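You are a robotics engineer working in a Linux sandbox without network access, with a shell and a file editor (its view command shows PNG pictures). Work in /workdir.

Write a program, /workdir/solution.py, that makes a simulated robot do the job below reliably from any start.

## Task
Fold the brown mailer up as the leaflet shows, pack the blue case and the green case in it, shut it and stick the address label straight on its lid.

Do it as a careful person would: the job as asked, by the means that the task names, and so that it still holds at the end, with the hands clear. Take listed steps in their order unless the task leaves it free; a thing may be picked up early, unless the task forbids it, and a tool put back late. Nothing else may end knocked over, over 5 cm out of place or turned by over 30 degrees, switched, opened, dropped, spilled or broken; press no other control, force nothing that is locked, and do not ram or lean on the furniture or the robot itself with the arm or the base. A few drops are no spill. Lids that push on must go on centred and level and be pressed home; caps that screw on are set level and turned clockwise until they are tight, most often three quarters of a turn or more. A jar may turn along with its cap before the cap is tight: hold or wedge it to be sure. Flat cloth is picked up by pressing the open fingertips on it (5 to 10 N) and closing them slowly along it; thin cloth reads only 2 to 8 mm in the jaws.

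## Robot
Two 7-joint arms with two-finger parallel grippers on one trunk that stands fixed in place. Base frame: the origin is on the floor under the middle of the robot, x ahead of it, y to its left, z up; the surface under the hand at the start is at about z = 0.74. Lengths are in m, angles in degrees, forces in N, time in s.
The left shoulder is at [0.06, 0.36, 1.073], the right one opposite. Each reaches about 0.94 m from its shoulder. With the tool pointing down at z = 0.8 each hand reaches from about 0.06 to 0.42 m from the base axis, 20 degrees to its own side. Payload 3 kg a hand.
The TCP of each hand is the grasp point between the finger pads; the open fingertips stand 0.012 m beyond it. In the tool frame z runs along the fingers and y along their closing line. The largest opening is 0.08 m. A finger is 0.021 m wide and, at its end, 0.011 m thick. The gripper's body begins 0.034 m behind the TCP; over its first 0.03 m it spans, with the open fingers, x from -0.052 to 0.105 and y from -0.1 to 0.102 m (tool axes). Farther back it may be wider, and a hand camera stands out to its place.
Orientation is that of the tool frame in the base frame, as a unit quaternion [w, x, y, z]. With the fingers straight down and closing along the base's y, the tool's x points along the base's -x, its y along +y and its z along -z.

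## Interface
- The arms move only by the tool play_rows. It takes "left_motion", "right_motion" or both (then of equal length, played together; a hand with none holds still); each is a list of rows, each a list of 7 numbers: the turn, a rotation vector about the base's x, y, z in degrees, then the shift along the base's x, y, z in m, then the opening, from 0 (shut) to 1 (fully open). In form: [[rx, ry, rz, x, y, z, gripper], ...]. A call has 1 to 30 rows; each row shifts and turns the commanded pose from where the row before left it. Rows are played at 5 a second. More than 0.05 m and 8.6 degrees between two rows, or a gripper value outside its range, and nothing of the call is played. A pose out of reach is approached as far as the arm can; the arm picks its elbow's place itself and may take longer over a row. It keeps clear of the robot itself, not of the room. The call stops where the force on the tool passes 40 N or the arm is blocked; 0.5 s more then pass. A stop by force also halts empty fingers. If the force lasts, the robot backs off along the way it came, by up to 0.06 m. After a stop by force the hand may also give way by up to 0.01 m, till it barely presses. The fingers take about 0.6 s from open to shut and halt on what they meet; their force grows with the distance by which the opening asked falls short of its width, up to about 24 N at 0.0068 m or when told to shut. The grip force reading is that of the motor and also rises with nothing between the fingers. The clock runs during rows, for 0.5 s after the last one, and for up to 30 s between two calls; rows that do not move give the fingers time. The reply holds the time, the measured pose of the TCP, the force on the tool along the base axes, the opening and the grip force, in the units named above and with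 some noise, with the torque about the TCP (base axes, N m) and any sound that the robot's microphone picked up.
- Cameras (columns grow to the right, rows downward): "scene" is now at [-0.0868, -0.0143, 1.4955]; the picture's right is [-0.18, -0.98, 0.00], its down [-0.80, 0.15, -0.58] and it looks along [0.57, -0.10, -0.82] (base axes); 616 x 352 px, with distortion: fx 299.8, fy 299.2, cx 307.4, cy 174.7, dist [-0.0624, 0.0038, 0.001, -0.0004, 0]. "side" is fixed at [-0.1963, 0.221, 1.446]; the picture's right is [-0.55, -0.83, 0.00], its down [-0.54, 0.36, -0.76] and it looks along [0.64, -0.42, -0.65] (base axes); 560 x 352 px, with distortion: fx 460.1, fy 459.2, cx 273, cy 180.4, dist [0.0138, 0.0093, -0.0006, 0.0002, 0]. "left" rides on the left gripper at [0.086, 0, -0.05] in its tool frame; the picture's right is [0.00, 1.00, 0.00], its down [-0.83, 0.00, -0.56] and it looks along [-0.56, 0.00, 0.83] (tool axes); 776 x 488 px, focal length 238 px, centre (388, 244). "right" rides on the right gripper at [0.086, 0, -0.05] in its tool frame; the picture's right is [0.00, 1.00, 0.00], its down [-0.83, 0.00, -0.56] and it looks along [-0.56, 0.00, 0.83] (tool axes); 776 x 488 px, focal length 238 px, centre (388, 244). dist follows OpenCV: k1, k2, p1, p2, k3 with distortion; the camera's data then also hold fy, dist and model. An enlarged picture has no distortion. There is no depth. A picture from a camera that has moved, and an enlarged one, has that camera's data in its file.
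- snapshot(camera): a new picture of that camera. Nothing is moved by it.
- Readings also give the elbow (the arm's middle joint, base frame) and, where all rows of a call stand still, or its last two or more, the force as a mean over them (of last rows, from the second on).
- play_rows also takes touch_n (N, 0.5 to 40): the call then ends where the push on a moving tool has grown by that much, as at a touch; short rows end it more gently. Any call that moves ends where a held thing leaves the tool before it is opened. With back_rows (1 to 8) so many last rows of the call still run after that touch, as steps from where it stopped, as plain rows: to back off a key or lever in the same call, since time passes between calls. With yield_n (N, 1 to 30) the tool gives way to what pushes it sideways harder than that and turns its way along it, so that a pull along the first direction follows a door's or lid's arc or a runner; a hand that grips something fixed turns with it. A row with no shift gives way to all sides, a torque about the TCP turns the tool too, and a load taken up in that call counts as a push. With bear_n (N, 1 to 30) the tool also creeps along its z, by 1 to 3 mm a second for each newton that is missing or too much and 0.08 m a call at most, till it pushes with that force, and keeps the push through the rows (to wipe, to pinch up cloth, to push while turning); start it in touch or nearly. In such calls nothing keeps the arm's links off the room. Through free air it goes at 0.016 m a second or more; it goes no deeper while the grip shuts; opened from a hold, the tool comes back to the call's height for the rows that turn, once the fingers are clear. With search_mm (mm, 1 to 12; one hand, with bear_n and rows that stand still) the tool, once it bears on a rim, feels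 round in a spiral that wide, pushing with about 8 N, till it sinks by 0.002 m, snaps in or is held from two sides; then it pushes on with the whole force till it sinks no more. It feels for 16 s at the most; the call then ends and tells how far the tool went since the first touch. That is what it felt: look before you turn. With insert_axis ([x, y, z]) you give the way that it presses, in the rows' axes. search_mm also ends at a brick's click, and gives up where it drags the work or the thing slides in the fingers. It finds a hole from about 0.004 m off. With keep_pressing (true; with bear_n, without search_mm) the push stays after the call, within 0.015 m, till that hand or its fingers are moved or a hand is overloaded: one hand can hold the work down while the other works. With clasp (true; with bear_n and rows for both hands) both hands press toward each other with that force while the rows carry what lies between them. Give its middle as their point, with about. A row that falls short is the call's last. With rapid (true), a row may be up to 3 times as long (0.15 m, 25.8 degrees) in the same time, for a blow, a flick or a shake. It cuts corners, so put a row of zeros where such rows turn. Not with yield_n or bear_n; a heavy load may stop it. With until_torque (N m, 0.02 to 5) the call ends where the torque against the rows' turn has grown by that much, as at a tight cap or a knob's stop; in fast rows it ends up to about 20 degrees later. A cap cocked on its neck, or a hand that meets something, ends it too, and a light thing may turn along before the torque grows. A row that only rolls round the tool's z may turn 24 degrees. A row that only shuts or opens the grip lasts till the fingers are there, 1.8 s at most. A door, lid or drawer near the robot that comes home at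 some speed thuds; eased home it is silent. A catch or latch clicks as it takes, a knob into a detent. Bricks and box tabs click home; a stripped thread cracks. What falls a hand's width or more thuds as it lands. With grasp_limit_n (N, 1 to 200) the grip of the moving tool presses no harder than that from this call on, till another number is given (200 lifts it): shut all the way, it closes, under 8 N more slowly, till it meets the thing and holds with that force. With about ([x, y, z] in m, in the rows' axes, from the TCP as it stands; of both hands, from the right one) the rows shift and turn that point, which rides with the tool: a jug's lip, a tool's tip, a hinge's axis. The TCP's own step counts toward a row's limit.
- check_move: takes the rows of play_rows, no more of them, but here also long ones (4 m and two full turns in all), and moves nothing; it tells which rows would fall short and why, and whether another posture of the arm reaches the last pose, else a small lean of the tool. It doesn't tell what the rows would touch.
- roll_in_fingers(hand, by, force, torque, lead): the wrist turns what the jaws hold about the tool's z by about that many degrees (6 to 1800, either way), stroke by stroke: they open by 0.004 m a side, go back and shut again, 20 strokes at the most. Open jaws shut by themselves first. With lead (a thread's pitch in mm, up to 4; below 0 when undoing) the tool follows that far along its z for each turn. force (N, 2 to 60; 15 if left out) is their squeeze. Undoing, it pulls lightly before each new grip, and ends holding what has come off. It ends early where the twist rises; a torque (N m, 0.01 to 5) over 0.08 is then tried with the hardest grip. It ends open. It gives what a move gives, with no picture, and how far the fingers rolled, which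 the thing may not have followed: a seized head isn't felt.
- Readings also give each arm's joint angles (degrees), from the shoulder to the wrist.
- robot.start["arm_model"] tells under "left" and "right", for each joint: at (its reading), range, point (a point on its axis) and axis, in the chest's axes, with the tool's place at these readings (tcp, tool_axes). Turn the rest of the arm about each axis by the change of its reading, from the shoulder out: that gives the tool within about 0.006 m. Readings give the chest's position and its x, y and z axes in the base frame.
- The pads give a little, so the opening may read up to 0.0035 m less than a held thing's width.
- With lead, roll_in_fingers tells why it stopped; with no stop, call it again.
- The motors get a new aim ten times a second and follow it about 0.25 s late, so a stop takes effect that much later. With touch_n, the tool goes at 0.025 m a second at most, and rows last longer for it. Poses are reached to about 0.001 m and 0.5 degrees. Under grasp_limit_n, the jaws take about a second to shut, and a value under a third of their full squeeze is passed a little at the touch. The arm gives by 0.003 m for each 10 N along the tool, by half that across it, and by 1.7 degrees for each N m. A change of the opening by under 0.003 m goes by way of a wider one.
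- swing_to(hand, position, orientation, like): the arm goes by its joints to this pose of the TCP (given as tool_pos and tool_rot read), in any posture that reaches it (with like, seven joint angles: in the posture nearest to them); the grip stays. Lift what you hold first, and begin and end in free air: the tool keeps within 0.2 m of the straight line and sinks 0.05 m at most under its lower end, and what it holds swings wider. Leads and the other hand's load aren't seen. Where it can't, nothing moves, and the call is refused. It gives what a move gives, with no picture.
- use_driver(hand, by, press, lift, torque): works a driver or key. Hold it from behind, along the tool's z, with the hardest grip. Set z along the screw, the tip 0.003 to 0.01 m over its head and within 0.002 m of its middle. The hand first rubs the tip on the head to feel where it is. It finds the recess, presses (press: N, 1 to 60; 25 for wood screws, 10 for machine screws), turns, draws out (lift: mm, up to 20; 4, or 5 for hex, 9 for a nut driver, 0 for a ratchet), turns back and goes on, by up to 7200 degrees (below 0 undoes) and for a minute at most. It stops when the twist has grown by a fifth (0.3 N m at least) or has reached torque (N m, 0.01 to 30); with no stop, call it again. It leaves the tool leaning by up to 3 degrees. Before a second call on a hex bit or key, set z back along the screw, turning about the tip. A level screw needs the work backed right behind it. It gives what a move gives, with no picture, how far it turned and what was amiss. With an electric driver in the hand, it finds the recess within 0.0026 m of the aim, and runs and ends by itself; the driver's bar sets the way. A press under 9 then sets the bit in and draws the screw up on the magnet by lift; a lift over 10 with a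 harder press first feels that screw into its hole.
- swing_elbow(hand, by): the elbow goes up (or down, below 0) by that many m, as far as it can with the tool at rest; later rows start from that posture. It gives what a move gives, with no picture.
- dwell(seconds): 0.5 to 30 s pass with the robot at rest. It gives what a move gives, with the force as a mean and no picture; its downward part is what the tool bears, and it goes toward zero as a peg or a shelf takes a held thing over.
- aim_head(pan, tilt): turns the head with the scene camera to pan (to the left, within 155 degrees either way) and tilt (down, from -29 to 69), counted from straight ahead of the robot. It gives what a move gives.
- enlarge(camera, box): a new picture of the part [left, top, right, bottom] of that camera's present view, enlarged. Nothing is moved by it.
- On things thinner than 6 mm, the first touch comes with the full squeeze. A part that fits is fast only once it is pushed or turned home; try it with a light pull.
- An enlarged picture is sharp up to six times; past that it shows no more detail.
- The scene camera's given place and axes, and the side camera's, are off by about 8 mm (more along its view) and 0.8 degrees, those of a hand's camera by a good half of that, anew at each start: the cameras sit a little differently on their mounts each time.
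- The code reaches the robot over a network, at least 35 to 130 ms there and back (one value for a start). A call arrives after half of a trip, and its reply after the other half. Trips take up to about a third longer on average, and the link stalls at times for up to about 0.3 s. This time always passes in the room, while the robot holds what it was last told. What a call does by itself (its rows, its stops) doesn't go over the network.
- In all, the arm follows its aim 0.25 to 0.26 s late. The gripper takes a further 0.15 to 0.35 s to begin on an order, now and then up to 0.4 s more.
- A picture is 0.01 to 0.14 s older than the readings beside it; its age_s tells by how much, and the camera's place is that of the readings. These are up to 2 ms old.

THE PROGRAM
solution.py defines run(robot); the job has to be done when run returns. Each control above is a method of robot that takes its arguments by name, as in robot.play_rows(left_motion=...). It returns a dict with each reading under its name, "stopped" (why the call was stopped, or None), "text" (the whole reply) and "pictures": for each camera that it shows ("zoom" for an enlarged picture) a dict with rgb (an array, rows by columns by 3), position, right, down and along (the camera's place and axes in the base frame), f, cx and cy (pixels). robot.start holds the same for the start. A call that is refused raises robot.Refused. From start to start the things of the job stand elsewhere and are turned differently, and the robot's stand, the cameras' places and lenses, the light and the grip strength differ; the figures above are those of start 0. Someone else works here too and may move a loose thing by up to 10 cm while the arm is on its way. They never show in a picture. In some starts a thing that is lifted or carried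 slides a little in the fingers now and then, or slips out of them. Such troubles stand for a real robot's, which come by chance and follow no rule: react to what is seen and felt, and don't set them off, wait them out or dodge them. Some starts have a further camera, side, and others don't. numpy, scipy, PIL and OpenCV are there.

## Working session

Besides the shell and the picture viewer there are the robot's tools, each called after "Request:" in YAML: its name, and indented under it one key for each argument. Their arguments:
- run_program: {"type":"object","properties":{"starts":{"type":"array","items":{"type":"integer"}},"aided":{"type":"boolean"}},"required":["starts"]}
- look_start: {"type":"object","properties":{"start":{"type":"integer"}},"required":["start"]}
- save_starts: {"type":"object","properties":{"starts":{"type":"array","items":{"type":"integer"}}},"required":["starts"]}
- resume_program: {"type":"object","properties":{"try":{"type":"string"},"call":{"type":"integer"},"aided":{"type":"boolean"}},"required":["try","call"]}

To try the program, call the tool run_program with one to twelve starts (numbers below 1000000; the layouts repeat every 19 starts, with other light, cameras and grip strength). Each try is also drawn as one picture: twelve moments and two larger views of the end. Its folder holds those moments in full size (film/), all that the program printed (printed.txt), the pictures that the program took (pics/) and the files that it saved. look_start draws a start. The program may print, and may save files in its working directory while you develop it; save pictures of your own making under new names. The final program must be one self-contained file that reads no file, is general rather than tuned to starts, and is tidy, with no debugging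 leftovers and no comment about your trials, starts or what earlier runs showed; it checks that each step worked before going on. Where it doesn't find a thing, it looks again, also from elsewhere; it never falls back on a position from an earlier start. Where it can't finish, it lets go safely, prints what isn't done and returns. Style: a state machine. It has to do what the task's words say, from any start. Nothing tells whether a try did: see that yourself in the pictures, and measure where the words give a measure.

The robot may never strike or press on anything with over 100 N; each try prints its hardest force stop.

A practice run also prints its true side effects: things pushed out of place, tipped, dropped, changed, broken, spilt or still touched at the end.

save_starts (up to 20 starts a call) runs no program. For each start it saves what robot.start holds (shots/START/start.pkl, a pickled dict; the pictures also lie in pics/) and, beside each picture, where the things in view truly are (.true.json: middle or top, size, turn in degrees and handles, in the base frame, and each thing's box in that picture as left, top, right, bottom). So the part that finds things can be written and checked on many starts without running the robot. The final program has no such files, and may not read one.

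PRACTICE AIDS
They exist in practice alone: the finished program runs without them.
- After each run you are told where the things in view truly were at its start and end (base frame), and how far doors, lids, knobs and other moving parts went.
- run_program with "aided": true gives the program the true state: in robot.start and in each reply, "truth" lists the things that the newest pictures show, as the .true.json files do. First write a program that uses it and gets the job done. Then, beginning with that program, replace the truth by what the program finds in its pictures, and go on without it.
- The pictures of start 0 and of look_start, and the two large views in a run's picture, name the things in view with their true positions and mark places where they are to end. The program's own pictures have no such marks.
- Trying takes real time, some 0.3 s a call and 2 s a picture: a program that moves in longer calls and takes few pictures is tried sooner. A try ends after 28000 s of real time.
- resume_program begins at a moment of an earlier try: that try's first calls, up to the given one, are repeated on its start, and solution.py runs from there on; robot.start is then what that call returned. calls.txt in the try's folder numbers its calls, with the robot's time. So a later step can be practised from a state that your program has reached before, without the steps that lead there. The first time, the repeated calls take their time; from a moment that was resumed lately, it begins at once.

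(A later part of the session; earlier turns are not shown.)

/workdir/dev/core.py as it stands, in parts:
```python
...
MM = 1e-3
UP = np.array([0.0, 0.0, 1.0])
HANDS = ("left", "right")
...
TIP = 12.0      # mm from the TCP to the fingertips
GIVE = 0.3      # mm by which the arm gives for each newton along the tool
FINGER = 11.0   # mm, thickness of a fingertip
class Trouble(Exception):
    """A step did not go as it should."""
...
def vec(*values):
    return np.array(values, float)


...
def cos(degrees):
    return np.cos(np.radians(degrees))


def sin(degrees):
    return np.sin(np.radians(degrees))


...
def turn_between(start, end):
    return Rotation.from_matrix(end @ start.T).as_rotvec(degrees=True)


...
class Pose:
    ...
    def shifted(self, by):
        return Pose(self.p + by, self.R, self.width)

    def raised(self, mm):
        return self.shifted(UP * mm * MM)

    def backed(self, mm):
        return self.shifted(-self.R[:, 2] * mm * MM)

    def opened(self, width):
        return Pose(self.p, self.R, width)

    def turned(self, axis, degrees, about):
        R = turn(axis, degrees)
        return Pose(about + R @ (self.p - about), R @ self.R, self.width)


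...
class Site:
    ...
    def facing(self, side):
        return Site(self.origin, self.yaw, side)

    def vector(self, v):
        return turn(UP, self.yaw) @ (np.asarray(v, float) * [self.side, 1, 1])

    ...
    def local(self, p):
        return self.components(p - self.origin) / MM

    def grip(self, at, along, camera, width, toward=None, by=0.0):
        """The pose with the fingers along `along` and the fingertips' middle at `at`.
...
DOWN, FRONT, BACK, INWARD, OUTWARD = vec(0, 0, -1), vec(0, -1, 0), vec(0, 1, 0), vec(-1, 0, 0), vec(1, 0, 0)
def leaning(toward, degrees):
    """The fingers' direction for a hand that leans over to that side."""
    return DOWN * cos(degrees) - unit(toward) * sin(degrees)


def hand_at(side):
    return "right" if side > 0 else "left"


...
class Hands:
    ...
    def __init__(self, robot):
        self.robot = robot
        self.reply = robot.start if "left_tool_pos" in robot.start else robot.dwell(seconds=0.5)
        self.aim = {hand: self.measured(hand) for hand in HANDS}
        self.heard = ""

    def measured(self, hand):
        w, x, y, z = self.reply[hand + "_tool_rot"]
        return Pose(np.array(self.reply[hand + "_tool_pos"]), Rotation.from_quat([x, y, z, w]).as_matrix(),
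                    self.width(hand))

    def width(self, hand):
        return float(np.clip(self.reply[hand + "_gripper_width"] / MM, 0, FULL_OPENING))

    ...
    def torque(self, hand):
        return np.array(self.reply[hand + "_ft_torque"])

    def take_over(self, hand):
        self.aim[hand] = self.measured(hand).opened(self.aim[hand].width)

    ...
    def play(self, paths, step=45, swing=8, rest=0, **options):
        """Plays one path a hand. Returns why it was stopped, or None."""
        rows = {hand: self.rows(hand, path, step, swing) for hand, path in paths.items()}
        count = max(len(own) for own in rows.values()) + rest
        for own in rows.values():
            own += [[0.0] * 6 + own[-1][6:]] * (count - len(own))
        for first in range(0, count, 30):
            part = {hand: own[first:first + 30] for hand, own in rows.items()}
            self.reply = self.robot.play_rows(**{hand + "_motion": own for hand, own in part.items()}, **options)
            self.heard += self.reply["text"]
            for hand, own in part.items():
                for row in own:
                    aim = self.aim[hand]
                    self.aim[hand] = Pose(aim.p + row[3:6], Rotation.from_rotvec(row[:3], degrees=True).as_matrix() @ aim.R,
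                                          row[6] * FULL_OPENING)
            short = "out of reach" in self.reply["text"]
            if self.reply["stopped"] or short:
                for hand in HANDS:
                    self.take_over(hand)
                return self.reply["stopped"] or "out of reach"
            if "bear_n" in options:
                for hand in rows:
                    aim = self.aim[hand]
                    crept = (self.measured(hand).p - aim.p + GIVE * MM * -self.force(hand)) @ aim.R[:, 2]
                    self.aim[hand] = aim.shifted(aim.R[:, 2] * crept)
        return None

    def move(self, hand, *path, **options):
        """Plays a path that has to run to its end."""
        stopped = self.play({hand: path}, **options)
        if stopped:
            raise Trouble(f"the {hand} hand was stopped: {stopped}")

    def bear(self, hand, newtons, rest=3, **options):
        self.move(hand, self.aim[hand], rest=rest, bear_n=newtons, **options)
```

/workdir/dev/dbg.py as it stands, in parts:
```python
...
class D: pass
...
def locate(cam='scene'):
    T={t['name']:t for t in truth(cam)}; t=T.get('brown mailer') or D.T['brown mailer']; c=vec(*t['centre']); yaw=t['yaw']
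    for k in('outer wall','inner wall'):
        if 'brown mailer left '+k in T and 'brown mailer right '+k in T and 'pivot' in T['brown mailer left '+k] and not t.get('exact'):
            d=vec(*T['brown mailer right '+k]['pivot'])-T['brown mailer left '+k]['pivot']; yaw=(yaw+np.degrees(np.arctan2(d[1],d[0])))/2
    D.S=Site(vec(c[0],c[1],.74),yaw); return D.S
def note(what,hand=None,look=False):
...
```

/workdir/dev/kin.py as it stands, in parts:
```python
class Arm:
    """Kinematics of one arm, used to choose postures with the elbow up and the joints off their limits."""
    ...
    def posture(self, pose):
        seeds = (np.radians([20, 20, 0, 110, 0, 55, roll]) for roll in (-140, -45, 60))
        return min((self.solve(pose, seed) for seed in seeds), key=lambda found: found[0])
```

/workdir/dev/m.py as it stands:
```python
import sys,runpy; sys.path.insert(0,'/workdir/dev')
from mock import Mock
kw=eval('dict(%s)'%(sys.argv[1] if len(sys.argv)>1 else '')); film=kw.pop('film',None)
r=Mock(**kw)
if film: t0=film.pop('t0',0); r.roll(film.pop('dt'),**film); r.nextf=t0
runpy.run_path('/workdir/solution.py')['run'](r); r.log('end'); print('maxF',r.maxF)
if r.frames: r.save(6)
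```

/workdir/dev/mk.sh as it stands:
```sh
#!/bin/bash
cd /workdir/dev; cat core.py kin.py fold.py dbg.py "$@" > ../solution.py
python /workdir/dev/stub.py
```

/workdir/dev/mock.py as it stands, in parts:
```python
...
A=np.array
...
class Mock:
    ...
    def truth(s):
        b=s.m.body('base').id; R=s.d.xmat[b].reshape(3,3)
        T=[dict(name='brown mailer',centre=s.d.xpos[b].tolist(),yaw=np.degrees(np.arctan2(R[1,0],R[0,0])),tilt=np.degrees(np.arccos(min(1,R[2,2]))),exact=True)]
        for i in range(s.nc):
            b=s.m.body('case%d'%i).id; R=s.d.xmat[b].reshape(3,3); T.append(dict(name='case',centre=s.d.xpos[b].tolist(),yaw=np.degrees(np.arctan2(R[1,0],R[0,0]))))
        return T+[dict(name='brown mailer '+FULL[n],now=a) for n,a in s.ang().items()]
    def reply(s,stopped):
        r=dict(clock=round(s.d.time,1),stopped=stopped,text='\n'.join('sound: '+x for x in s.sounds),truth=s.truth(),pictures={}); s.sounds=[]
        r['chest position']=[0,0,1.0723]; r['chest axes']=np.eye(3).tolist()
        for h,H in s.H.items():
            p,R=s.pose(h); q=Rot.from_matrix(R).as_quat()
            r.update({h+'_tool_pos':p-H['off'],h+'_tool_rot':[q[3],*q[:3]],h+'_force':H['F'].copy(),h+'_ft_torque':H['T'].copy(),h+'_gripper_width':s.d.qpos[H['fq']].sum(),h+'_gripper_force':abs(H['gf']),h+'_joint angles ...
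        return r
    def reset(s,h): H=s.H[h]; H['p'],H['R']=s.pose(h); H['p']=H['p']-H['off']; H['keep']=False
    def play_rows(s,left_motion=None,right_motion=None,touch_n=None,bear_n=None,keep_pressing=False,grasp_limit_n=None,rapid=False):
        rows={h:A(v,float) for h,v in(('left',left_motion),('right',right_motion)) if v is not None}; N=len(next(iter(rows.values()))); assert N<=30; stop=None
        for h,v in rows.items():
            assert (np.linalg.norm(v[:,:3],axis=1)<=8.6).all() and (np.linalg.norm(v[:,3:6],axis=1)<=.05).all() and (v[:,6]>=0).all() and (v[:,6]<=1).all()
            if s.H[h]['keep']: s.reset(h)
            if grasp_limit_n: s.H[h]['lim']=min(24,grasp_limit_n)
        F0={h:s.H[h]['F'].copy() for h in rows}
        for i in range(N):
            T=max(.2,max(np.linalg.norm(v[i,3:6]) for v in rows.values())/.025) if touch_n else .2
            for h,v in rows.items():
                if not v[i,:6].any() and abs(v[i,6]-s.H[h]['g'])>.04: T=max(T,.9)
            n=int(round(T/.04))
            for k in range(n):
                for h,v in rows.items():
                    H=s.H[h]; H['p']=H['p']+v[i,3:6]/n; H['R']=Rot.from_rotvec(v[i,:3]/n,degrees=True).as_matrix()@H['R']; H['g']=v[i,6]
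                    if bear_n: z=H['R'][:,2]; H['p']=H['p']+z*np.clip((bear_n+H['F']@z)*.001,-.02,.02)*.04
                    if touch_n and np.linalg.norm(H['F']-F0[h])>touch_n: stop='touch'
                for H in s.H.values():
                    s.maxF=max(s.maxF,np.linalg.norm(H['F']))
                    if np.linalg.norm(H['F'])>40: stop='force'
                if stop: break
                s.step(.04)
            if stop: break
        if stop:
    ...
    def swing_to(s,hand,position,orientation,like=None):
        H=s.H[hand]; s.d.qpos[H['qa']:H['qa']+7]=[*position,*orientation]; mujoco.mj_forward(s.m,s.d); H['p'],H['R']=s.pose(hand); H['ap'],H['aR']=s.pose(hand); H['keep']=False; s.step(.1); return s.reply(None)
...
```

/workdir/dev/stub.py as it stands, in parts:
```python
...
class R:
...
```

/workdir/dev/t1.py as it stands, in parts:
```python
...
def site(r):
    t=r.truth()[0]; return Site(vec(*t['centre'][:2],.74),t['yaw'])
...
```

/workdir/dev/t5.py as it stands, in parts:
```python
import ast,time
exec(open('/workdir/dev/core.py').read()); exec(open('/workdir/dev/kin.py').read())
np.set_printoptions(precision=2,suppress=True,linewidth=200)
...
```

View /tmp/m.png

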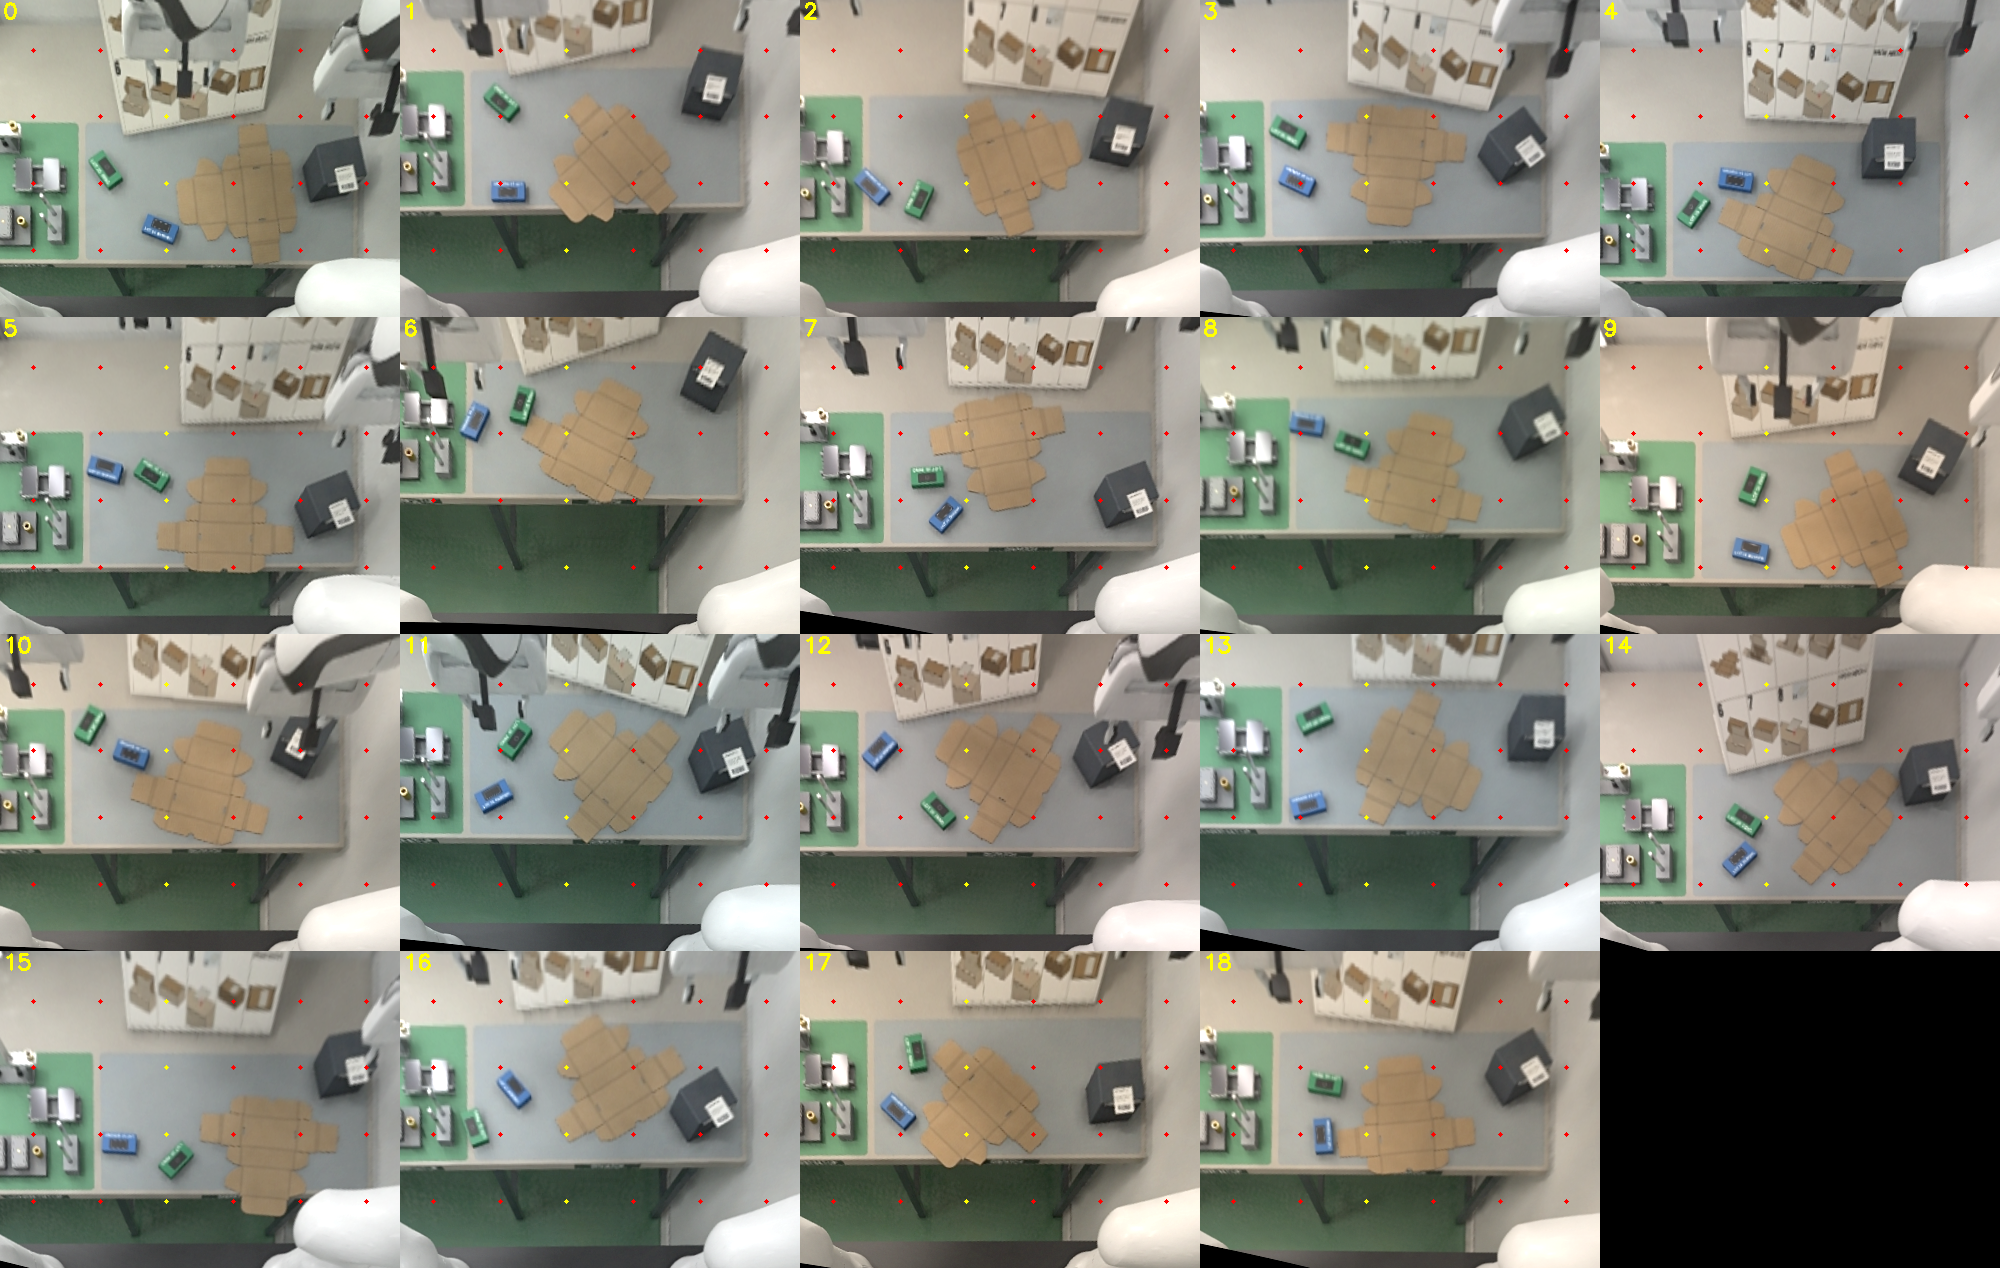

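```bash
cd /workdir
python - <<'E'
s=open('/workdir/dev/core.py').read()
s=s.replace('''        self.heard = ""

''','''        self.arms = {hand: Arm(robot.start["arm_model"][hand], self.reply) for hand in HANDS}
        self.heard = ""

''')
s=s.replace('''                    aim = self.aim[hand]
                    crept = (self.measured(hand).p - aim.p + GIVE * MM * -self.force(hand)) @ aim.R[:, 2]
                    self.aim[hand] = aim.shifted(aim.R[:, 2] * crept)
''','''                    aim = self.aim[hand]
                    axis = vec(*options.get("insert_axis", aim.R[:, 2]))
                    crept = (self.measured(hand).p - aim.p - GIVE * MM * self.force(hand)) @ axis
                    self.aim[hand] = aim.shifted(axis * crept)
''')
s=s.rstrip('\n')+'''

    def swing(self, hand, pose):
        """Goes to a pose by the joints, into a posture with the elbow up."""
        cost, angles = self.arms[hand].posture(pose)
        if np.isinf(cost):
            raise Trouble(f"the {hand} hand cannot reach its place")
        x, y, z, w = Rotation.from_matrix(pose.R).as_quat()
        self.reply = self.robot.swing_to(hand=hand, position=pose.p.tolist(), orientation=[w, x, y, z],
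                                         like=np.degrees(angles).tolist())
        self.aim[hand] = pose.opened(self.aim[hand].width)
        if self.reply["stopped"]:
            self.take_over(hand)
            raise Trouble(f"the {hand} hand was stopped: {self.reply['stopped']}")
'''
open('/workdir/dev/core.py','w').write(s)
s=open('/workdir/dev/mock.py').read()
s=s.replace("grasp_limit_n=None,rapid=False):","grasp_limit_n=None,rapid=False,insert_axis=None):")
s=s.replace("if bear_n: z=H['R'][:,2];","if bear_n: z=H['R'][:,2] if insert_axis is None else A(insert_axis);")
open('/workdir/dev/mock.py','w').write(s)
E
cat dev/stub.py
cp dev/fold.py dev/fold_old.py
cat > dev/fold.py <<'E'


# ---------------------------------------------------------------- the blank (mm; x along the base, y toward the lid)

CARD = 3.0
HINGE_Z = CARD / 2
WALL_Y = 45.6        # front and back creases
WALL = 58.0          # height of the walls
RIM_Z = WALL + CARD
EAR_X = 80.0
SIDE_X = 83.2        # creases of the outer side walls
FLAP_X = 204.5       # ends of the side flaps
INNER_X = 76.5       # the inner walls, once rolled in
LID = 87.6
WING_X = 72.0
TUCK_Y = WALL_Y + WALL + LID
TUCK = 50.8
MIDDLE = (0, 30, 0)  # the flat blank needs least room when it turns about this point
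BITE = 22.0          # how far the fingers reach past a flap's edge
CRUISE = 250.0       # height of the fingertips on the way


@dataclass
class Flap:
    """A flap of the flat blank: a point of its crease, where it points, its length and the opening that spans it."""
    name: str
    crease: np.ndarray
    outward: np.ndarray
    length: float
    span: float

    def at(self, out, up):
        return self.crease + self.outward * out + UP * up

    def rim(self, angle, radius=None):
        """A point of the flap's outer face, as (out, up), with the flap bent up by that angle."""
        radius = radius or self.length
        return radius * cos(angle) + HINGE_Z * sin(angle), HINGE_Z + radius * sin(angle) - HINGE_Z * cos(angle)


FRONT_WALL = Flap("front wall", vec(26, -WALL_Y, 0), FRONT, WALL, 66)
TUCK_FLAP = Flap("tuck flap", vec(0, TUCK_Y, 0), BACK, TUCK, 60)
INNER_WALL = Flap("inner wall", vec(148, -24, 0), OUTWARD, FLAP_X - 148, 48)
SIDE_FLAP = Flap("side flap", vec(SIDE_X, -24, 0), OUTWARD, FLAP_X - SIDE_X, 48)


class Folder:
    """The folding moves. A site's side tells at which end of the mailer, and with which hand, a move is made."""

    def __init__(self, hands):
        self.hands = hands

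    def travel(self, site, pose, height=CRUISE):
        """Up, over and down to a pose."""
        hands, hand = self.hands, hand_at(site.side)
        start, level = hands.aim[hand], site.origin[2] + (height + TIP) * MM
        if start.p[2] < level - MM or start.width != pose.width:
            hands.move(hand, start.shifted(UP * max(0.0, level - start.p[2])), start.shifted(UP * max(0.0, level - start.p[2])).opened(pose.width))
        hands.swing(hand, pose.shifted(UP * max(0.0, level - pose.p[2]))); note('travel', hand)
        hands.move(hand, pose)

    def land(self, hand, pose):
        """Comes down to just over a pose and feels for the surface."""
        self.hands.move(hand, pose.raised(3), step=4, rest=2)
        self.hands.bear(hand, 4, rest=5, insert_axis=DOWN.tolist())

    def press(self, hand, pose, newtons):
        self.land(hand, pose)
        self.hands.bear(hand, newtons / 2, rest=2, insert_axis=DOWN.tolist())
        self.hands.bear(hand, newtons, rest=4, insert_axis=DOWN.tolist(), keep_pressing=True); note('hold', hand)

    def hold_flap(self, site):
        """Pins the blank down with two fingertips on a side flap."""
        pose = site.grip((140, 0, CARD + 3.7), leaning(OUTWARD, 25), OUTWARD, 62)
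        self.travel(site, pose.raised(18), 110)
        self.press(hand_at(site.side), pose, 24)

    def hold_wall(self, site):
        """Pins the box down with two fingertips on a finished side wall."""
        pose = site.grip((78, 0, RIM_Z + 8.2), leaning(OUTWARD, 70), UP, 54)
        self.travel(site, pose.raised(15).backed(40), 130)
        self.hands.move(hand_at(site.side), pose.raised(15))
        self.press(hand_at(site.side), pose, 18)

    def let_go(self, site):
        hand = hand_at(site.side)
        pose = self.hands.aim[hand].raised(20)
        self.hands.move(hand, pose, pose.backed(50))

    def load_centre(self, hand, toward):
        """How far (mm) to that side of the TCP the fingertips' push acts."""
        force, tips = self.hands.force(hand), self.hands.measured(hand).R[:, 2] * TIP * MM
        moment = self.hands.torque(hand) - np.cross(tips, force)
        return moment @ np.cross(toward, UP) / max(force[2], 1.0) / MM

    def lift_flap(self, site, flap, camera, S=9, N=15):
        """Bends a flat flap up: one fingertip pins the card, the other pad squeezes the flap's edge, and the hand rocks over."""
        hands, hand = self.hands, hand_at(site.side)
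        lean = np.degrees(CARD / (flap.span + FINGER)) + 0.1
        pose = site.grip(flap.at(flap.length + 6, 0.5), leaning(flap.outward, lean), camera, flap.span + 14, flap.outward, flap.span / 2 + 7)
        outward = site.vector(flap.outward)
        axis = np.cross(outward, UP)
        self.travel(site, pose.raised(18), 70)
        self.land(hand, pose); c=[self.load_centre(hand, outward)]
        hands.move(hand, hands.aim[hand].opened(flap.span + 4), bear_n=4, grasp_limit_n=S)
        hands.bear(hand, 10, rest=1)
        hands.bear(hand, N)
        for _ in range(4):
            centre = self.load_centre(hand, outward) / (flap.span / 2 + FINGER / 2); c.append(centre*100)
            if -0.5 < centre < 0.35:
                break
            pose = hands.aim[hand]
            hands.move(hand, pose.turned(axis, 0.5 * np.sign(centre), pose.p), rest=2, bear_n=N)
        hands.move(hand, hands.aim[hand].opened(0), bear_n=N)
        pose, w = hands.aim[hand], hands.width(hand); c.append(self.load_centre(hand, outward)); f=hands.force(hand)[2]
        pivot = hands.measured(hand).p - (outward * (w / 2 + 8) + UP * TIP) * MM
        angles = np.cumsum([0.5, 0.5, 1, 1, 1, 1, 1.5, 1.5] + [2] * 13)
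        st=hands.play({hand: [pose.turned(axis, angle, pivot) for angle in angles]}, bear_n=N)
        print('LIFT',flap.name,'c',np.round(c),'w %.1f F %.0f'%(w,f),(st or '')[:22],'-> w %.1f F %.0f'%(hands.width(hand),hands.force(hand)[2]),end=' '); note('',None,'now' and hand)
        held = hands.width(hand) > w - 12
        pose = hands.aim[hand].opened(hands.width(hand) + 4).raised(GIVE * N + 2)
        hands.move(hand, pose, rest=1, grasp_limit_n=200)
        away = outward * MM
        hands.move(hand, pose.raised(8).shifted(6 * away), pose.raised(14).shifted(26 * away), pose.raised(40).shifted(32 * away), step=7, rest=1)
        return held

    def catch_flap(self, site, flap, camera):
        """Feels for a lifted flap's edge with the outer pad. Returns the pad's pose as a function of (out, up, opening)."""
        hands, hand = self.hands, hand_at(site.side)
        along = leaning(flap.outward, 4)
        pose = site.grip(flap.at(flap.length + 7, 1), along, camera, 78, flap.outward, 39)
        self.travel(site, pose.raised(25), 90)
        self.land(hand, pose)
        hands.move(hand, hands.aim[hand].raised(GIVE * 4 + 1), rest=1)
        hands.move(hand, hands.aim[hand].opened(46), grasp_limit_n=3)
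        opening = hands.width(hand); note('pad', hand, 'now')
        if opening < 48:
            raise Trouble(f"the {flap.name} was not met")
        error = (site.local(hands.aim[hand].p) - flap.crease) @ flap.outward + opening / 2 - flap.length + 0.5
        print('edge error %.1f'%error)

        def pad(out, up, width=opening):
            return site.grip(flap.at(out + min(max(error, -3), 3) * 0 + error, up), along, camera, width, flap.outward, width / 2)

        return pad

    def raise_flap(self, hand, flap, pad, angles):
        """Leads a caught edge round on its arc, keeping a light push on it."""
        hands = self.hands
        path = [pad(out - 2, up - flap.length * 0.1) for out, up in map(flap.rim, angles)]
        hands.move(hand, *path, step=5, grasp_limit_n=200)

    def pinch_upright(self, site, flap, camera):
        """Stands a lifted flap up, against the other hand's hold, and pinches it. Returns the pose of the pinch."""
        hands, hand = self.hands, hand_at(site.side)
        pad = self.catch_flap(site, flap, camera)
        self.raise_flap(hand, flap, pad, (8, 12, 18, 25, 33, 42, 50)); note('50', hand, 'now')
        opening, height = hands.aim[hand].width, flap.length - BITE
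        hands.move(hand, *[pad(out, height, width) for out, width in zip(np.linspace(flap.length / 2, 2, 8), np.linspace(opening, 12, 8))], rest=1)
        pose = site.grip(flap.at(0, height), DOWN, camera, 12)
        hands.move(hand, pose, pose.opened(0), rest=1); note('pinch', hand, 'now')
        if not 1 < hands.width(hand) < 5:
            raise Trouble(f"the {flap.name} is not between the fingers")

    def fold_back_wall(self, site):
        """Pinches the tuck and draws lid and wall far over the base, so that the wall springs back upright."""
        hands, hand = self.hands, hand_at(site.side)

        def drawn(angle, radius=WALL + LID + 1):
            lean = np.interp(angle, [70, 155], [0, LEAN])
            reach = TUCK - BITE - HINGE_Z
            return site.grip((0, WALL_Y + radius * cos(angle) - reach * sin(lean), HINGE_Z + radius * sin(angle) + reach * cos(lean)),
                             leaning(FRONT, lean), OUTWARD, 0)

        self.pinch_upright(site, TUCK_FLAP, OUTWARD)
        hands.move(hand, *[drawn(a) for a in range(10, 91, 10)], step=20); note('90', hand, True)
        hands.move(hand, *[drawn(a) for a in (100, 110, 120, 130, 140, 150, 158)], step=20, rest=2); note('over', hand, True)
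        hands.move(hand, *[drawn(a, WALL + LID) for a in (140, 120, 100, 84)], step=30)
        hands.move(hand, hands.aim[hand].opened(40), rest=1)
        hands.move(hand, hands.aim[hand].raised(45))

    def fold_front_wall(self, site):
        """Pushes the front wall far over the base, so that it springs back upright."""
        hands, hand = self.hands, hand_at(site.side)
        flap = FRONT_WALL
        pad = self.catch_flap(site, flap, OUTWARD)
        self.raise_flap(hand, flap, pad, (8, 12, 18, 25, 33, 42, 50)); note('50', hand, 'now')
        hands.move(hand, pad(28, 43), pad(15, 47), pad(1.5, 50), step=8); note('90', hand, 'now')
        hands.move(hand, *[pad(*flap.rim(a, r)) for a, r in ((105, 48), (120, 46), (135, 44), (143, 42), (149, 41))], step=8, rest=2); note('over', hand, True)
        hands.move(hand, *[pad(*flap.rim(a, 46)) for a in (125, 100, 80)], pad(16, 66), step=20)

    def fold_ear(self, site, end):
        """Sweeps an ear round with one finger, then squeezes it against its wall. `end` is 1 at the back, -1 at the front."""
        hands, hand = self.hands, hand_at(site.side)
        along, wall = leaning(OUTWARD, 62), WALL_Y + 6

        def finger(x, y):
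            return site.grip((EAR_X + x, end * (wall + y), 32), along, UP, 46, (0, -end, 0), (46 + FINGER) / 2)

        def jaws(x, y, width):
            return site.grip((EAR_X + x, end * (wall + y), 32), along, UP, width)

        start = finger(28, 22)
        if np.linalg.norm(turn_between(hands.aim[hand].R, start.R)) > 5:
            self.travel(site, start.backed(45), 130)
        hands.move(hand, start.backed(45), start)
        hands.move(hand, *[finger(x, y) for x, y in ((28, 4), (28, -12), (25, -22), (18, -30), (8, -33), (-4, -33), (-15, -32))], step=8); note('swept', hand, True)
        hands.move(hand, *[jaws(-15, y, width) for y, width in ((-4, 38), (-4, 28), (-4, 18), (-3, 9))], rest=4); note('squeezed', hand, True)
        hands.move(hand, *[jaws(x, y, width) for x, y, width in ((-15, -6, 26), (-13, -10, 42), (-6, -12, 52), (10, -12, 52))], step=6)
        hands.move(hand, hands.aim[hand].backed(65))

    def raise_side(self, site):
        """Bends a side flap up far enough to get a finger behind it."""
        hands, hand = self.hands, hand_at(site.side)
        flap = SIDE_FLAP
        pad = self.catch_flap(site, flap, FRONT)
        path = [pad(out - 2, up - 6) for out, up in map(flap.rim, (4, 7, 11, 16, 22, 30, 40, 50, 60, 70))]
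        hands.move(hand, *path, step=8, grasp_limit_n=200); note('70', hand, 'now')
        hands.move(hand, *[pad(out, up - 8) for out, up in map(flap.rim, (55, 40))], pad(112, 85), pad(112, 110), step=20); note('raised', hand, 'now')

    def roll_side(self, site):
        """Rolls a raised side flap's inner wall over the ears and squeezes the two walls together."""
        hands, hand = self.hands, hand_at(site.side)

        def finger(x, z, width=0, lean=0):
            return site.grip((x, -6, z), leaning(OUTWARD, lean), FRONT, width, INWARD, width / 2 + FINGER)

        def jaws(x, z, width):
            return site.grip((x, -6, z), DOWN, FRONT, width)

        hands.move(hand, finger(FLAP_X + 8, 110), rest=2)
        hands.move(hand, finger(FLAP_X + 8, 45))
        arc = [(SIDE_X + r * cos(a), HINGE_Z + r * sin(a) - low) for a, r, low in
               ((28, 118, 11), (40, 117, 11), (55, 116, 12), (70, 115, 13), (85, 114, 14))]
        hands.move(hand, *[finger(x, z) for x, z in arc], step=10); note('up', hand, True)
        x, z = arc[-1]
        hands.move(hand, *[finger(x - 1.5 * i, z, 6.5 * i, 2 * i) for i in range(1, 9)])
        hands.move(hand, *[finger(INNER_X + 44 * cos(a) + 2 * sin(a), WALL + HINGE_Z + 44 * sin(a) - 2 * cos(a), 52, 16)
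                           for a in (105, 120, 135, 150, 165, 180)], step=10); note('flat', hand, True)
        hands.move(hand, *[finger(x, z, 52, lean) for x, z, lean in ((31, 50, 10), (28, 40, 5), (25, 30, 0), (24, 20, 0))], step=5); note('down', hand, True)
        hands.move(hand, *[jaws(x, 19, width) for x, width in ((65, 45), (68, 38), (72, 31), (75, 24), (78, 17), (80, 10), (80, 0))], rest=3); note('shut', hand, True)
        hands.move(hand, jaws(80, 19, 30), rest=1); note('opened', hand, True)
        hands.move(hand, jaws(80, 80, 30))
LEAN=10
E
cat > dev/e19.py <<'E'
def here(side=1): truth('right' if side>0 else 'left'); return locate('scene').facing(side)
def lift(F,side,flap,cam):
    for k in range(3):
        try:
            if F.lift_flap(here(side),flap,cam): return note('set',None,hand_at(side))
        except Trouble as e:
            print('RETRY',str(e)[:80]); h=hand_at(side); F.hands.move(h,F.hands.aim[h].raised(4)); F.hands.move(h,F.hands.aim[h].raised(30).opened(80),grasp_limit_n=200)
def park(F,side): F.travel(D.S.facing(side),D.S.facing(side).grip((280,-40,200),DOWN,FRONT,60),200)
def main(H,F,S):
    lift(F,-1,INNER_WALL,FRONT); park(F,-1)
    lift(F,1,INNER_WALL,FRONT)
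    lift(F,1,FRONT_WALL,OUTWARD)
    lift(F,1,TUCK_FLAP,OUTWARD)
    F.hold_flap(here(-1))
    F.fold_front_wall(here()); note('FRONT','right',True)
    F.fold_back_wall(here()); note('BACK','right',True)
    F.fold_ear(here(),-1); note('EAR','right',True)
    F.fold_ear(here(),1); note('EAR','right',True)
    F.let_go(S.facing(-1)); note('left',None,'left')
E
dev/mk.sh e19.py; time python dev/m.py "c=(.5,0),yaw=-90,edge=.3"
```

```text
import pickle,json,runpy,sys,numpy as np,io,contextlib,ast
from scipy.spatial.transform import Rotation as Rot
class R:
    class Refused(Exception): pass
    def __init__(s,n=8):
        s.start=pickle.load(open(f'/workdir/shots/{n}/start.pkl','rb')); T=s.start['truth']=json.load(open(f'/workdir/shots/{n}/pics/000_scene.true.json'))['things']
        s.start['arm_model']=ast.literal_eval(open('/workdir/runs/002_start4/printed.txt').read().split('\n')[1])
        T+=[dict(name='brown mailer '+k,now=20.) for k in('front wall','tuck flap','left inner wall','right inner wall')]
        s.s=dict(s.start); s.s['text']=''; s.s['stopped']=None; s.n=0
    def play_rows(s,**k):
        s.n+=1; s.s=dict(s.s)
        for h in('left','right'):
            rows=k.get(h+'_motion',[]); assert len(rows)<=30
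            for r in rows:
                assert np.linalg.norm(r[:3])<=8.6 and np.linalg.norm(r[3:6])<=0.05 and 0<=r[6]<=1,r
                s.s[h+'_tool_pos']=np.array(s.s[h+'_tool_pos'])+r[3:6]; q=s.s[h+'_tool_rot']
                q=(Rot.from_rotvec(r[:3],degrees=True)*Rot.from_quat([*q[1:],q[0]])).as_quat(); s.s[h+'_tool_rot']=[q[3],*q[:3]]; s.s[h+'_gripper_width']=r[6]*.08
        return s.s
    def enlarge(s,**k): return dict(s.s,pictures={'zoom':s.start['pictures']['scene']})
    def __getattr__(s,n): return lambda **k:s.s
r=R(); o=io.StringIO()
with contextlib.redirect_stdout(o): runpy.run_path('/workdir/solution.py')['run'](r)
print('stub ok',r.n,[l[:100] for l in o.getvalue().split('\n') if 'TROUBLE' in l])
stub ok 62 ["TROUBLE the front wall was not met ['']"]
LIFT inner wall c [42. 63. 13. -4.] w 46.9 F 15  -> w 0.0 F 16            t=17  | at -3.1 18.8 z0.1 yaw-1.0 tilt0  | Lfin-table:7 Lfin-liw:11 Lfin-lwt:3 Lpad-liw:6 Lbod-base:9
LIFT inner wall c [42. 64. 13. -4.] w 47.0 F 15  -> w 0.0 F 16            t=37  | at -5.9 40.5 z0.1 yaw-2.1 tilt0  | Lbod-base:9 Lfin-table:7 Lfin-liw:11 Lfin-lwt:3 Lpad-liw:6
LIFT inner wall c [42. 64. 11. -4.] w 47.0 F 15  -> w 0.0 F 16            t=57  | at -8.2 62.0 z0.1 yaw-3.1 tilt0  | Lbod-base:9 Lfin-table:7 Lfin-liw:12 Lfin-lwt:3 Lpad-liw:6
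LIFT inner wall c [42. 64. 13. -4.] w 47.0 F 15  -> w 0.0 F 16            t=80  | at -12.2 46.1 z0.1 yaw-2.2 tilt0  | Lbod-base:8 Rfin-table:7 Rfin-riw:11 Rfin-rwt:3 Rpad-riw:6 Rbod-base:12
LIFT inner wall c [42. 65. 14. -4.] w 47.0 F 15  -> w 0.0 F 16            t=100  | at -16.1 24.7 z0.1 yaw-1.2 tilt0  | Rbod-base:10 Rfin-table:8 Rfin-riw:10 Rfin-rwt:3 Rpad-riw:6
LIFT inner wall c [42. 63. 13. -4.] w 46.9 F 15  -> w 0.0 F 16            t=120  | at -19.7 3.3 z0.1 yaw-0.1 tilt0  | Rbod-base:9 Rfin-table:6 Rfin-riw:11 Rfin-rwt:3 Rpad-riw:6
LIFT front wall c [51. 25.  4.] w 66.4 F 15  -> w 0.0 F 5            t=139 fw=8(29) | at -31.1 0.7 z0.0 yaw-0.2 tilt0  | Rbod-base:8 Rfin-table:9 Rfin-base:9 Rpad-fw:6 Rbod-bw:3
LIFT front wall c [51. 25.  2.] w 65.2 F 15  -> w 0.1 F 2            t=158 fw=14(38) | at -34.5 0.9 z0.0 yaw-0.1 tilt0  | Rbod-bw:2 Rfin-table:8 Rfin-base:10 Rpad-fw:13 Rbod-base:1
LIFT front wall c [51. 25.  0.] w 63.9 F 15  -> w 47.8 F 17            t=177 fw=42 | at -29.5 1.1 z0.0 yaw-0.0 tilt0  | Rbod-base:1 Rfin-table:8 Rfin-base:9 Rpad-fw:17 Rfin-fw:7
LIFT tuck flap c [48. 33.  5.] w 59.9 F 15  -> w 0.0 F 4            t=196 fw=17(42) tuck=10(31) | at -21.2 1.1 z0.0 yaw0.0 tilt0  | Rfin-base:8 Rpad-fw:2 Rfin-fw:6 Rfin-table:7 Rfin-lid:10 Rpad-tuck:6 Rbod-bw:2
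LIFT tuck flap c [48. 33.  3.] w 58.8 F 15  -> w 40.6 F 17            t=215 fw=17 tuck=47 | at -25.5 1.1 z0.0 yaw0.0 tilt0  | Rbod-bw:2 Rfin-table:9 Rfin-lid:9 Rpad-tuck:7 Rfin-tuck:5
LIFT tuck flap c [48. 34. -1.] w 55.5 F 15  -> w 35.5 F 15            t=234 fw=17 tuck=65 | at -29.1 1.1 z0.0 yaw0.0 tilt0  | Rfin-lid:8 Rfin-tuck:6 Rpad-tuck:5 Rfin-table:7
pad        t=254 fw=17 tuck=31(65) lwt=-2 liw=2 | at 1.8 1.0 z0.0 yaw-0.6 tilt0  | Rfin-tuck:2 Rpad-tuck:2 Rfin-lid:7 Lfin-lwt:10 Lfin-liw:10 Rfin-table:1 Rpad-fw:3
edge error -3.9
50         t=257 fw=41 tuck=31 low=2 lwt=2 liw=3 lw=2 | at 9.8 0.7 z13.4 yaw2.3 tilt6  | Rpad-fw:3 Lfin-lwt:9 Lfin-liw:9
90         t=259 fw=73 tuck=31 lfe=-3 lbe=4 low=5 lwt=-2 liw=2 lw=3 | at 17.4 -0.1 z7.1 yaw5.0 tilt5  | Rpad-fw:4 Lfin-lwt:8 Lfin-liw:12
over       t=261 fw=119 tuck=31 liw=2 | at 22.4 -0.1 z0.0 yaw6.8 tilt0  | Rpad-fw:7 Lfin-lwt:7 Lfin-liw:12
FRONT      t=263 fw=63(119) tuck=31 | at 26.5 0.0 z0.1 yaw8.2 tilt0  | Rpad-fw:7 Lfin-lwt:11 Lfin-liw:12 Rfin-fw:1
pad        t=271 fw=63 tuck=31 | at 26.5 -0.1 z0.1 yaw8.2 tilt0  | Lfin-lwt:14 Lfin-liw:11 Rfin-table:1
edge error -5.3
50         t=274 fw=63 lid=8 tuck=45 | at 25.7 -0.2 z0.0 yaw8.0 tilt0  | Lfin-lwt:9 Lfin-liw:11 Rpad-tuck:1 Rfin-tuck:1
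pinch      t=278 fw=64 lid=2 tuck=84 | at 23.4 -0.2 z0.1 yaw7.3 tilt0  | Rfin-tuck:4 Rpad-tuck:14 Lfin-lwt:11 Lfin-liw:11
90         t=283 fw=63 bw=81 lid=11 tuck=5(84) low=-5 lwt=3 liw=2 | at 23.7 -0.4 z3.4 yaw7.4 tilt1  | Rpad-tuck:13 Lfin-lwt:11 Lfin-liw:11
over       t=286 fw=63 bw=138 lid=29 tuck=-60(5) rbe=-4 lbe=-4 liw=2 | at 23.4 -1.1 z0.6 yaw7.4 tilt0  | Rpad-tuck:16 Lfin-lwt:8 Lfin-liw:10
BACK       t=291 fw=63 bw=75(138) lid=9(29) tuck=-19(3) | at 24.1 -1.1 z0.0 yaw7.7 tilt0  | Rpad-tuck:16 Lfin-lwt:12 Lfin-liw:11
swept      t=298 fw=69(85) bw=75 lid=9 tuck=-19 rfe=125 | at 28.3 -0.3 z0.4 yaw9.2 tilt0  | Lfin-lwt:12 Lfin-liw:7 Rfin-rfe:5 Rpad-rfe:1
squeezed   t=301 fw=79 bw=75 lid=9 tuck=-19 rfe=163 | at 26.2 -0.6 z0.0 yaw8.5 tilt0  | Rfin-rfe:3 Rpad-rfe:7 Lfin-lwt:12 Lfin-liw:7 Rfin-fw:3 Rpad-fw:5
EAR        t=304 fw=64(79) bw=75 lid=9 tuck=-19 rfe=95(163) | at 26.2 -0.6 z0.0 yaw8.4 tilt0  | Rpad-fw:3 Rpad-rfe:5 Lfin-lwt:11 Lfin-liw:6 Rfin-rfe:1
swept      t=309 fw=64 bw=79(94) lid=9 tuck=-19 rfe=95 rbe=130 liw=2 | at 22.8 -0.8 z0.4 yaw7.2 tilt0  | Lfin-lwt:12 Lfin-liw:7 Rfin-rbe:4 Rpad-rbe:3
squeezed   t=312 fw=64 bw=80 lid=9 tuck=-19 rfe=95 rbe=162 rw=-0(10) | at 25.2 -0.2 z0.0 yaw8.1 tilt0  | Rpad-rbe:5 Lfin-lwt:11 Lfin-liw:7 Rbod-rw:2 Rpad-bw:7
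EAR        t=315 fw=64 bw=75 lid=9 tuck=-19 rfe=95 rbe=92(162) | at 25.2 -0.2 z0.0 yaw8.1 tilt0  | Rpad-bw:2 Rpad-rbe:4 Lfin-lwt:11 Lfin-liw:7 Rbod-rw:0 Rfin-rbe:1
left       t=316 fw=64 bw=75 lid=9 tuck=-19 rfe=95 rbe=92 | at 25.2 -0.2 z0.0 yaw8.1 tilt0  | Lfin-lwt:11 Lfin-liw:6
end        t=316 fw=64 bw=75 lid=9 tuck=-19 rfe=95 rbe=92 | at 25.2 -0.2 z0.0 yaw8.1 tilt0  | 
maxF 24.469588861173722
real	2m48.881s
user	2m48.191s
sys	0m0.205s
```

```bash
cd /workdir; python - <<'E'
s=open('dev/fold.py').read()
s=s.replace('vec(26, -WALL_Y, 0)','vec(-26, -WALL_Y, 0)').replace('vec(0, TUCK_Y, 0)','vec(-26, TUCK_Y, 0)')
s=s.replace("site.grip((140, 0, CARD + 3.7), leaning(OUTWARD, 25), OUTWARD, 62)","site.grip((138, 0, CARD + 3.7), leaning(OUTWARD, 25), OUTWARD, 64)").replace("pose, 24)","pose, 28)")
open('dev/fold.py','w').write(s)
E
cat > dev/e20.py <<'E'
def here(side=1): truth('right' if side>0 else 'left'); return locate('scene').facing(side)
def trial(H,F,S,flap,cam,kind,f,first):
    h='right'; out=S.vector(flap.outward); inw=(-out).tolist()
    if kind=='side': pose=S.grip(flap.at(flap.length+5+9,0)*[1,0 if flap is INNER_WALL else 1,1],DOWN,flap.outward,30)
    else: pose=S.grip(flap.at(flap.length+5,.6),leaning(flap.outward,3),cam,78,flap.outward,39)
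    F.travel(S,pose.raised(18),60 if first else 18)
    F.land(h,pose); z=S.local(H.measured(h).p)[2]; fz=H.force(h)[2]
    H.move(h,H.aim[h].raised(GIVE*fz+.3),rest=1)
    p0=H.measured(h).p
    if kind=='grip': o=dict(grasp_limit_n=f); H.move(h,H.aim[h].opened(40),**o)
    else: o=dict(bear_n=f,insert_axis=inw); H.move(h,H.aim[h],rest=8,**o)
    def st(): return 'in%.1f up%.1f w%.1f F%.1f/%.1f'%(-(H.measured(h).p-p0)@out*1000,(H.measured(h).p-p0)[2]*1000,H.width(h),H.force(h)@out,H.force(h)[2])
    a=st()
    if first and kind!='grip': print([l for l in H.reply['text'].split('\n') if not l.startswith(('clock','left_','right_','chest','head'))])
    s=H.play({h:[H.aim[h].raised(13)]},step=1.5,**o)
    print(flap.name[:5],kind,f,'z%.1f'%z,a,'->',st(),s or '',end=' '); note('',None,'right')
    H.move(h,H.aim[h].shifted(out*.008).opened(78 if kind!='side' else 30),grasp_limit_n=200,rest=1); H.move(h,H.aim[h].raised(15))
def main(H,F,S):
    F.hold_flap(here(-1))
    for flap,cam in((INNER_WALL,FRONT),(FRONT_WALL,OUTWARD),(TUCK_FLAP,OUTWARD)):
        for i,(kind,f) in enumerate((('grip',3),('grip',5),('pad',4),('side',4))):
            try: trial(H,F,here(),flap,cam,kind,f,i in(0,3))
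            except (Trouble,H.robot.Refused) as e: print('FAIL',kind,str(e)[:200]); H.move('right',H.aim['right'].raised(50))
        note('holder','left')
E
dev/mk.sh e20.py
```

```text
stub ok 108 []
```

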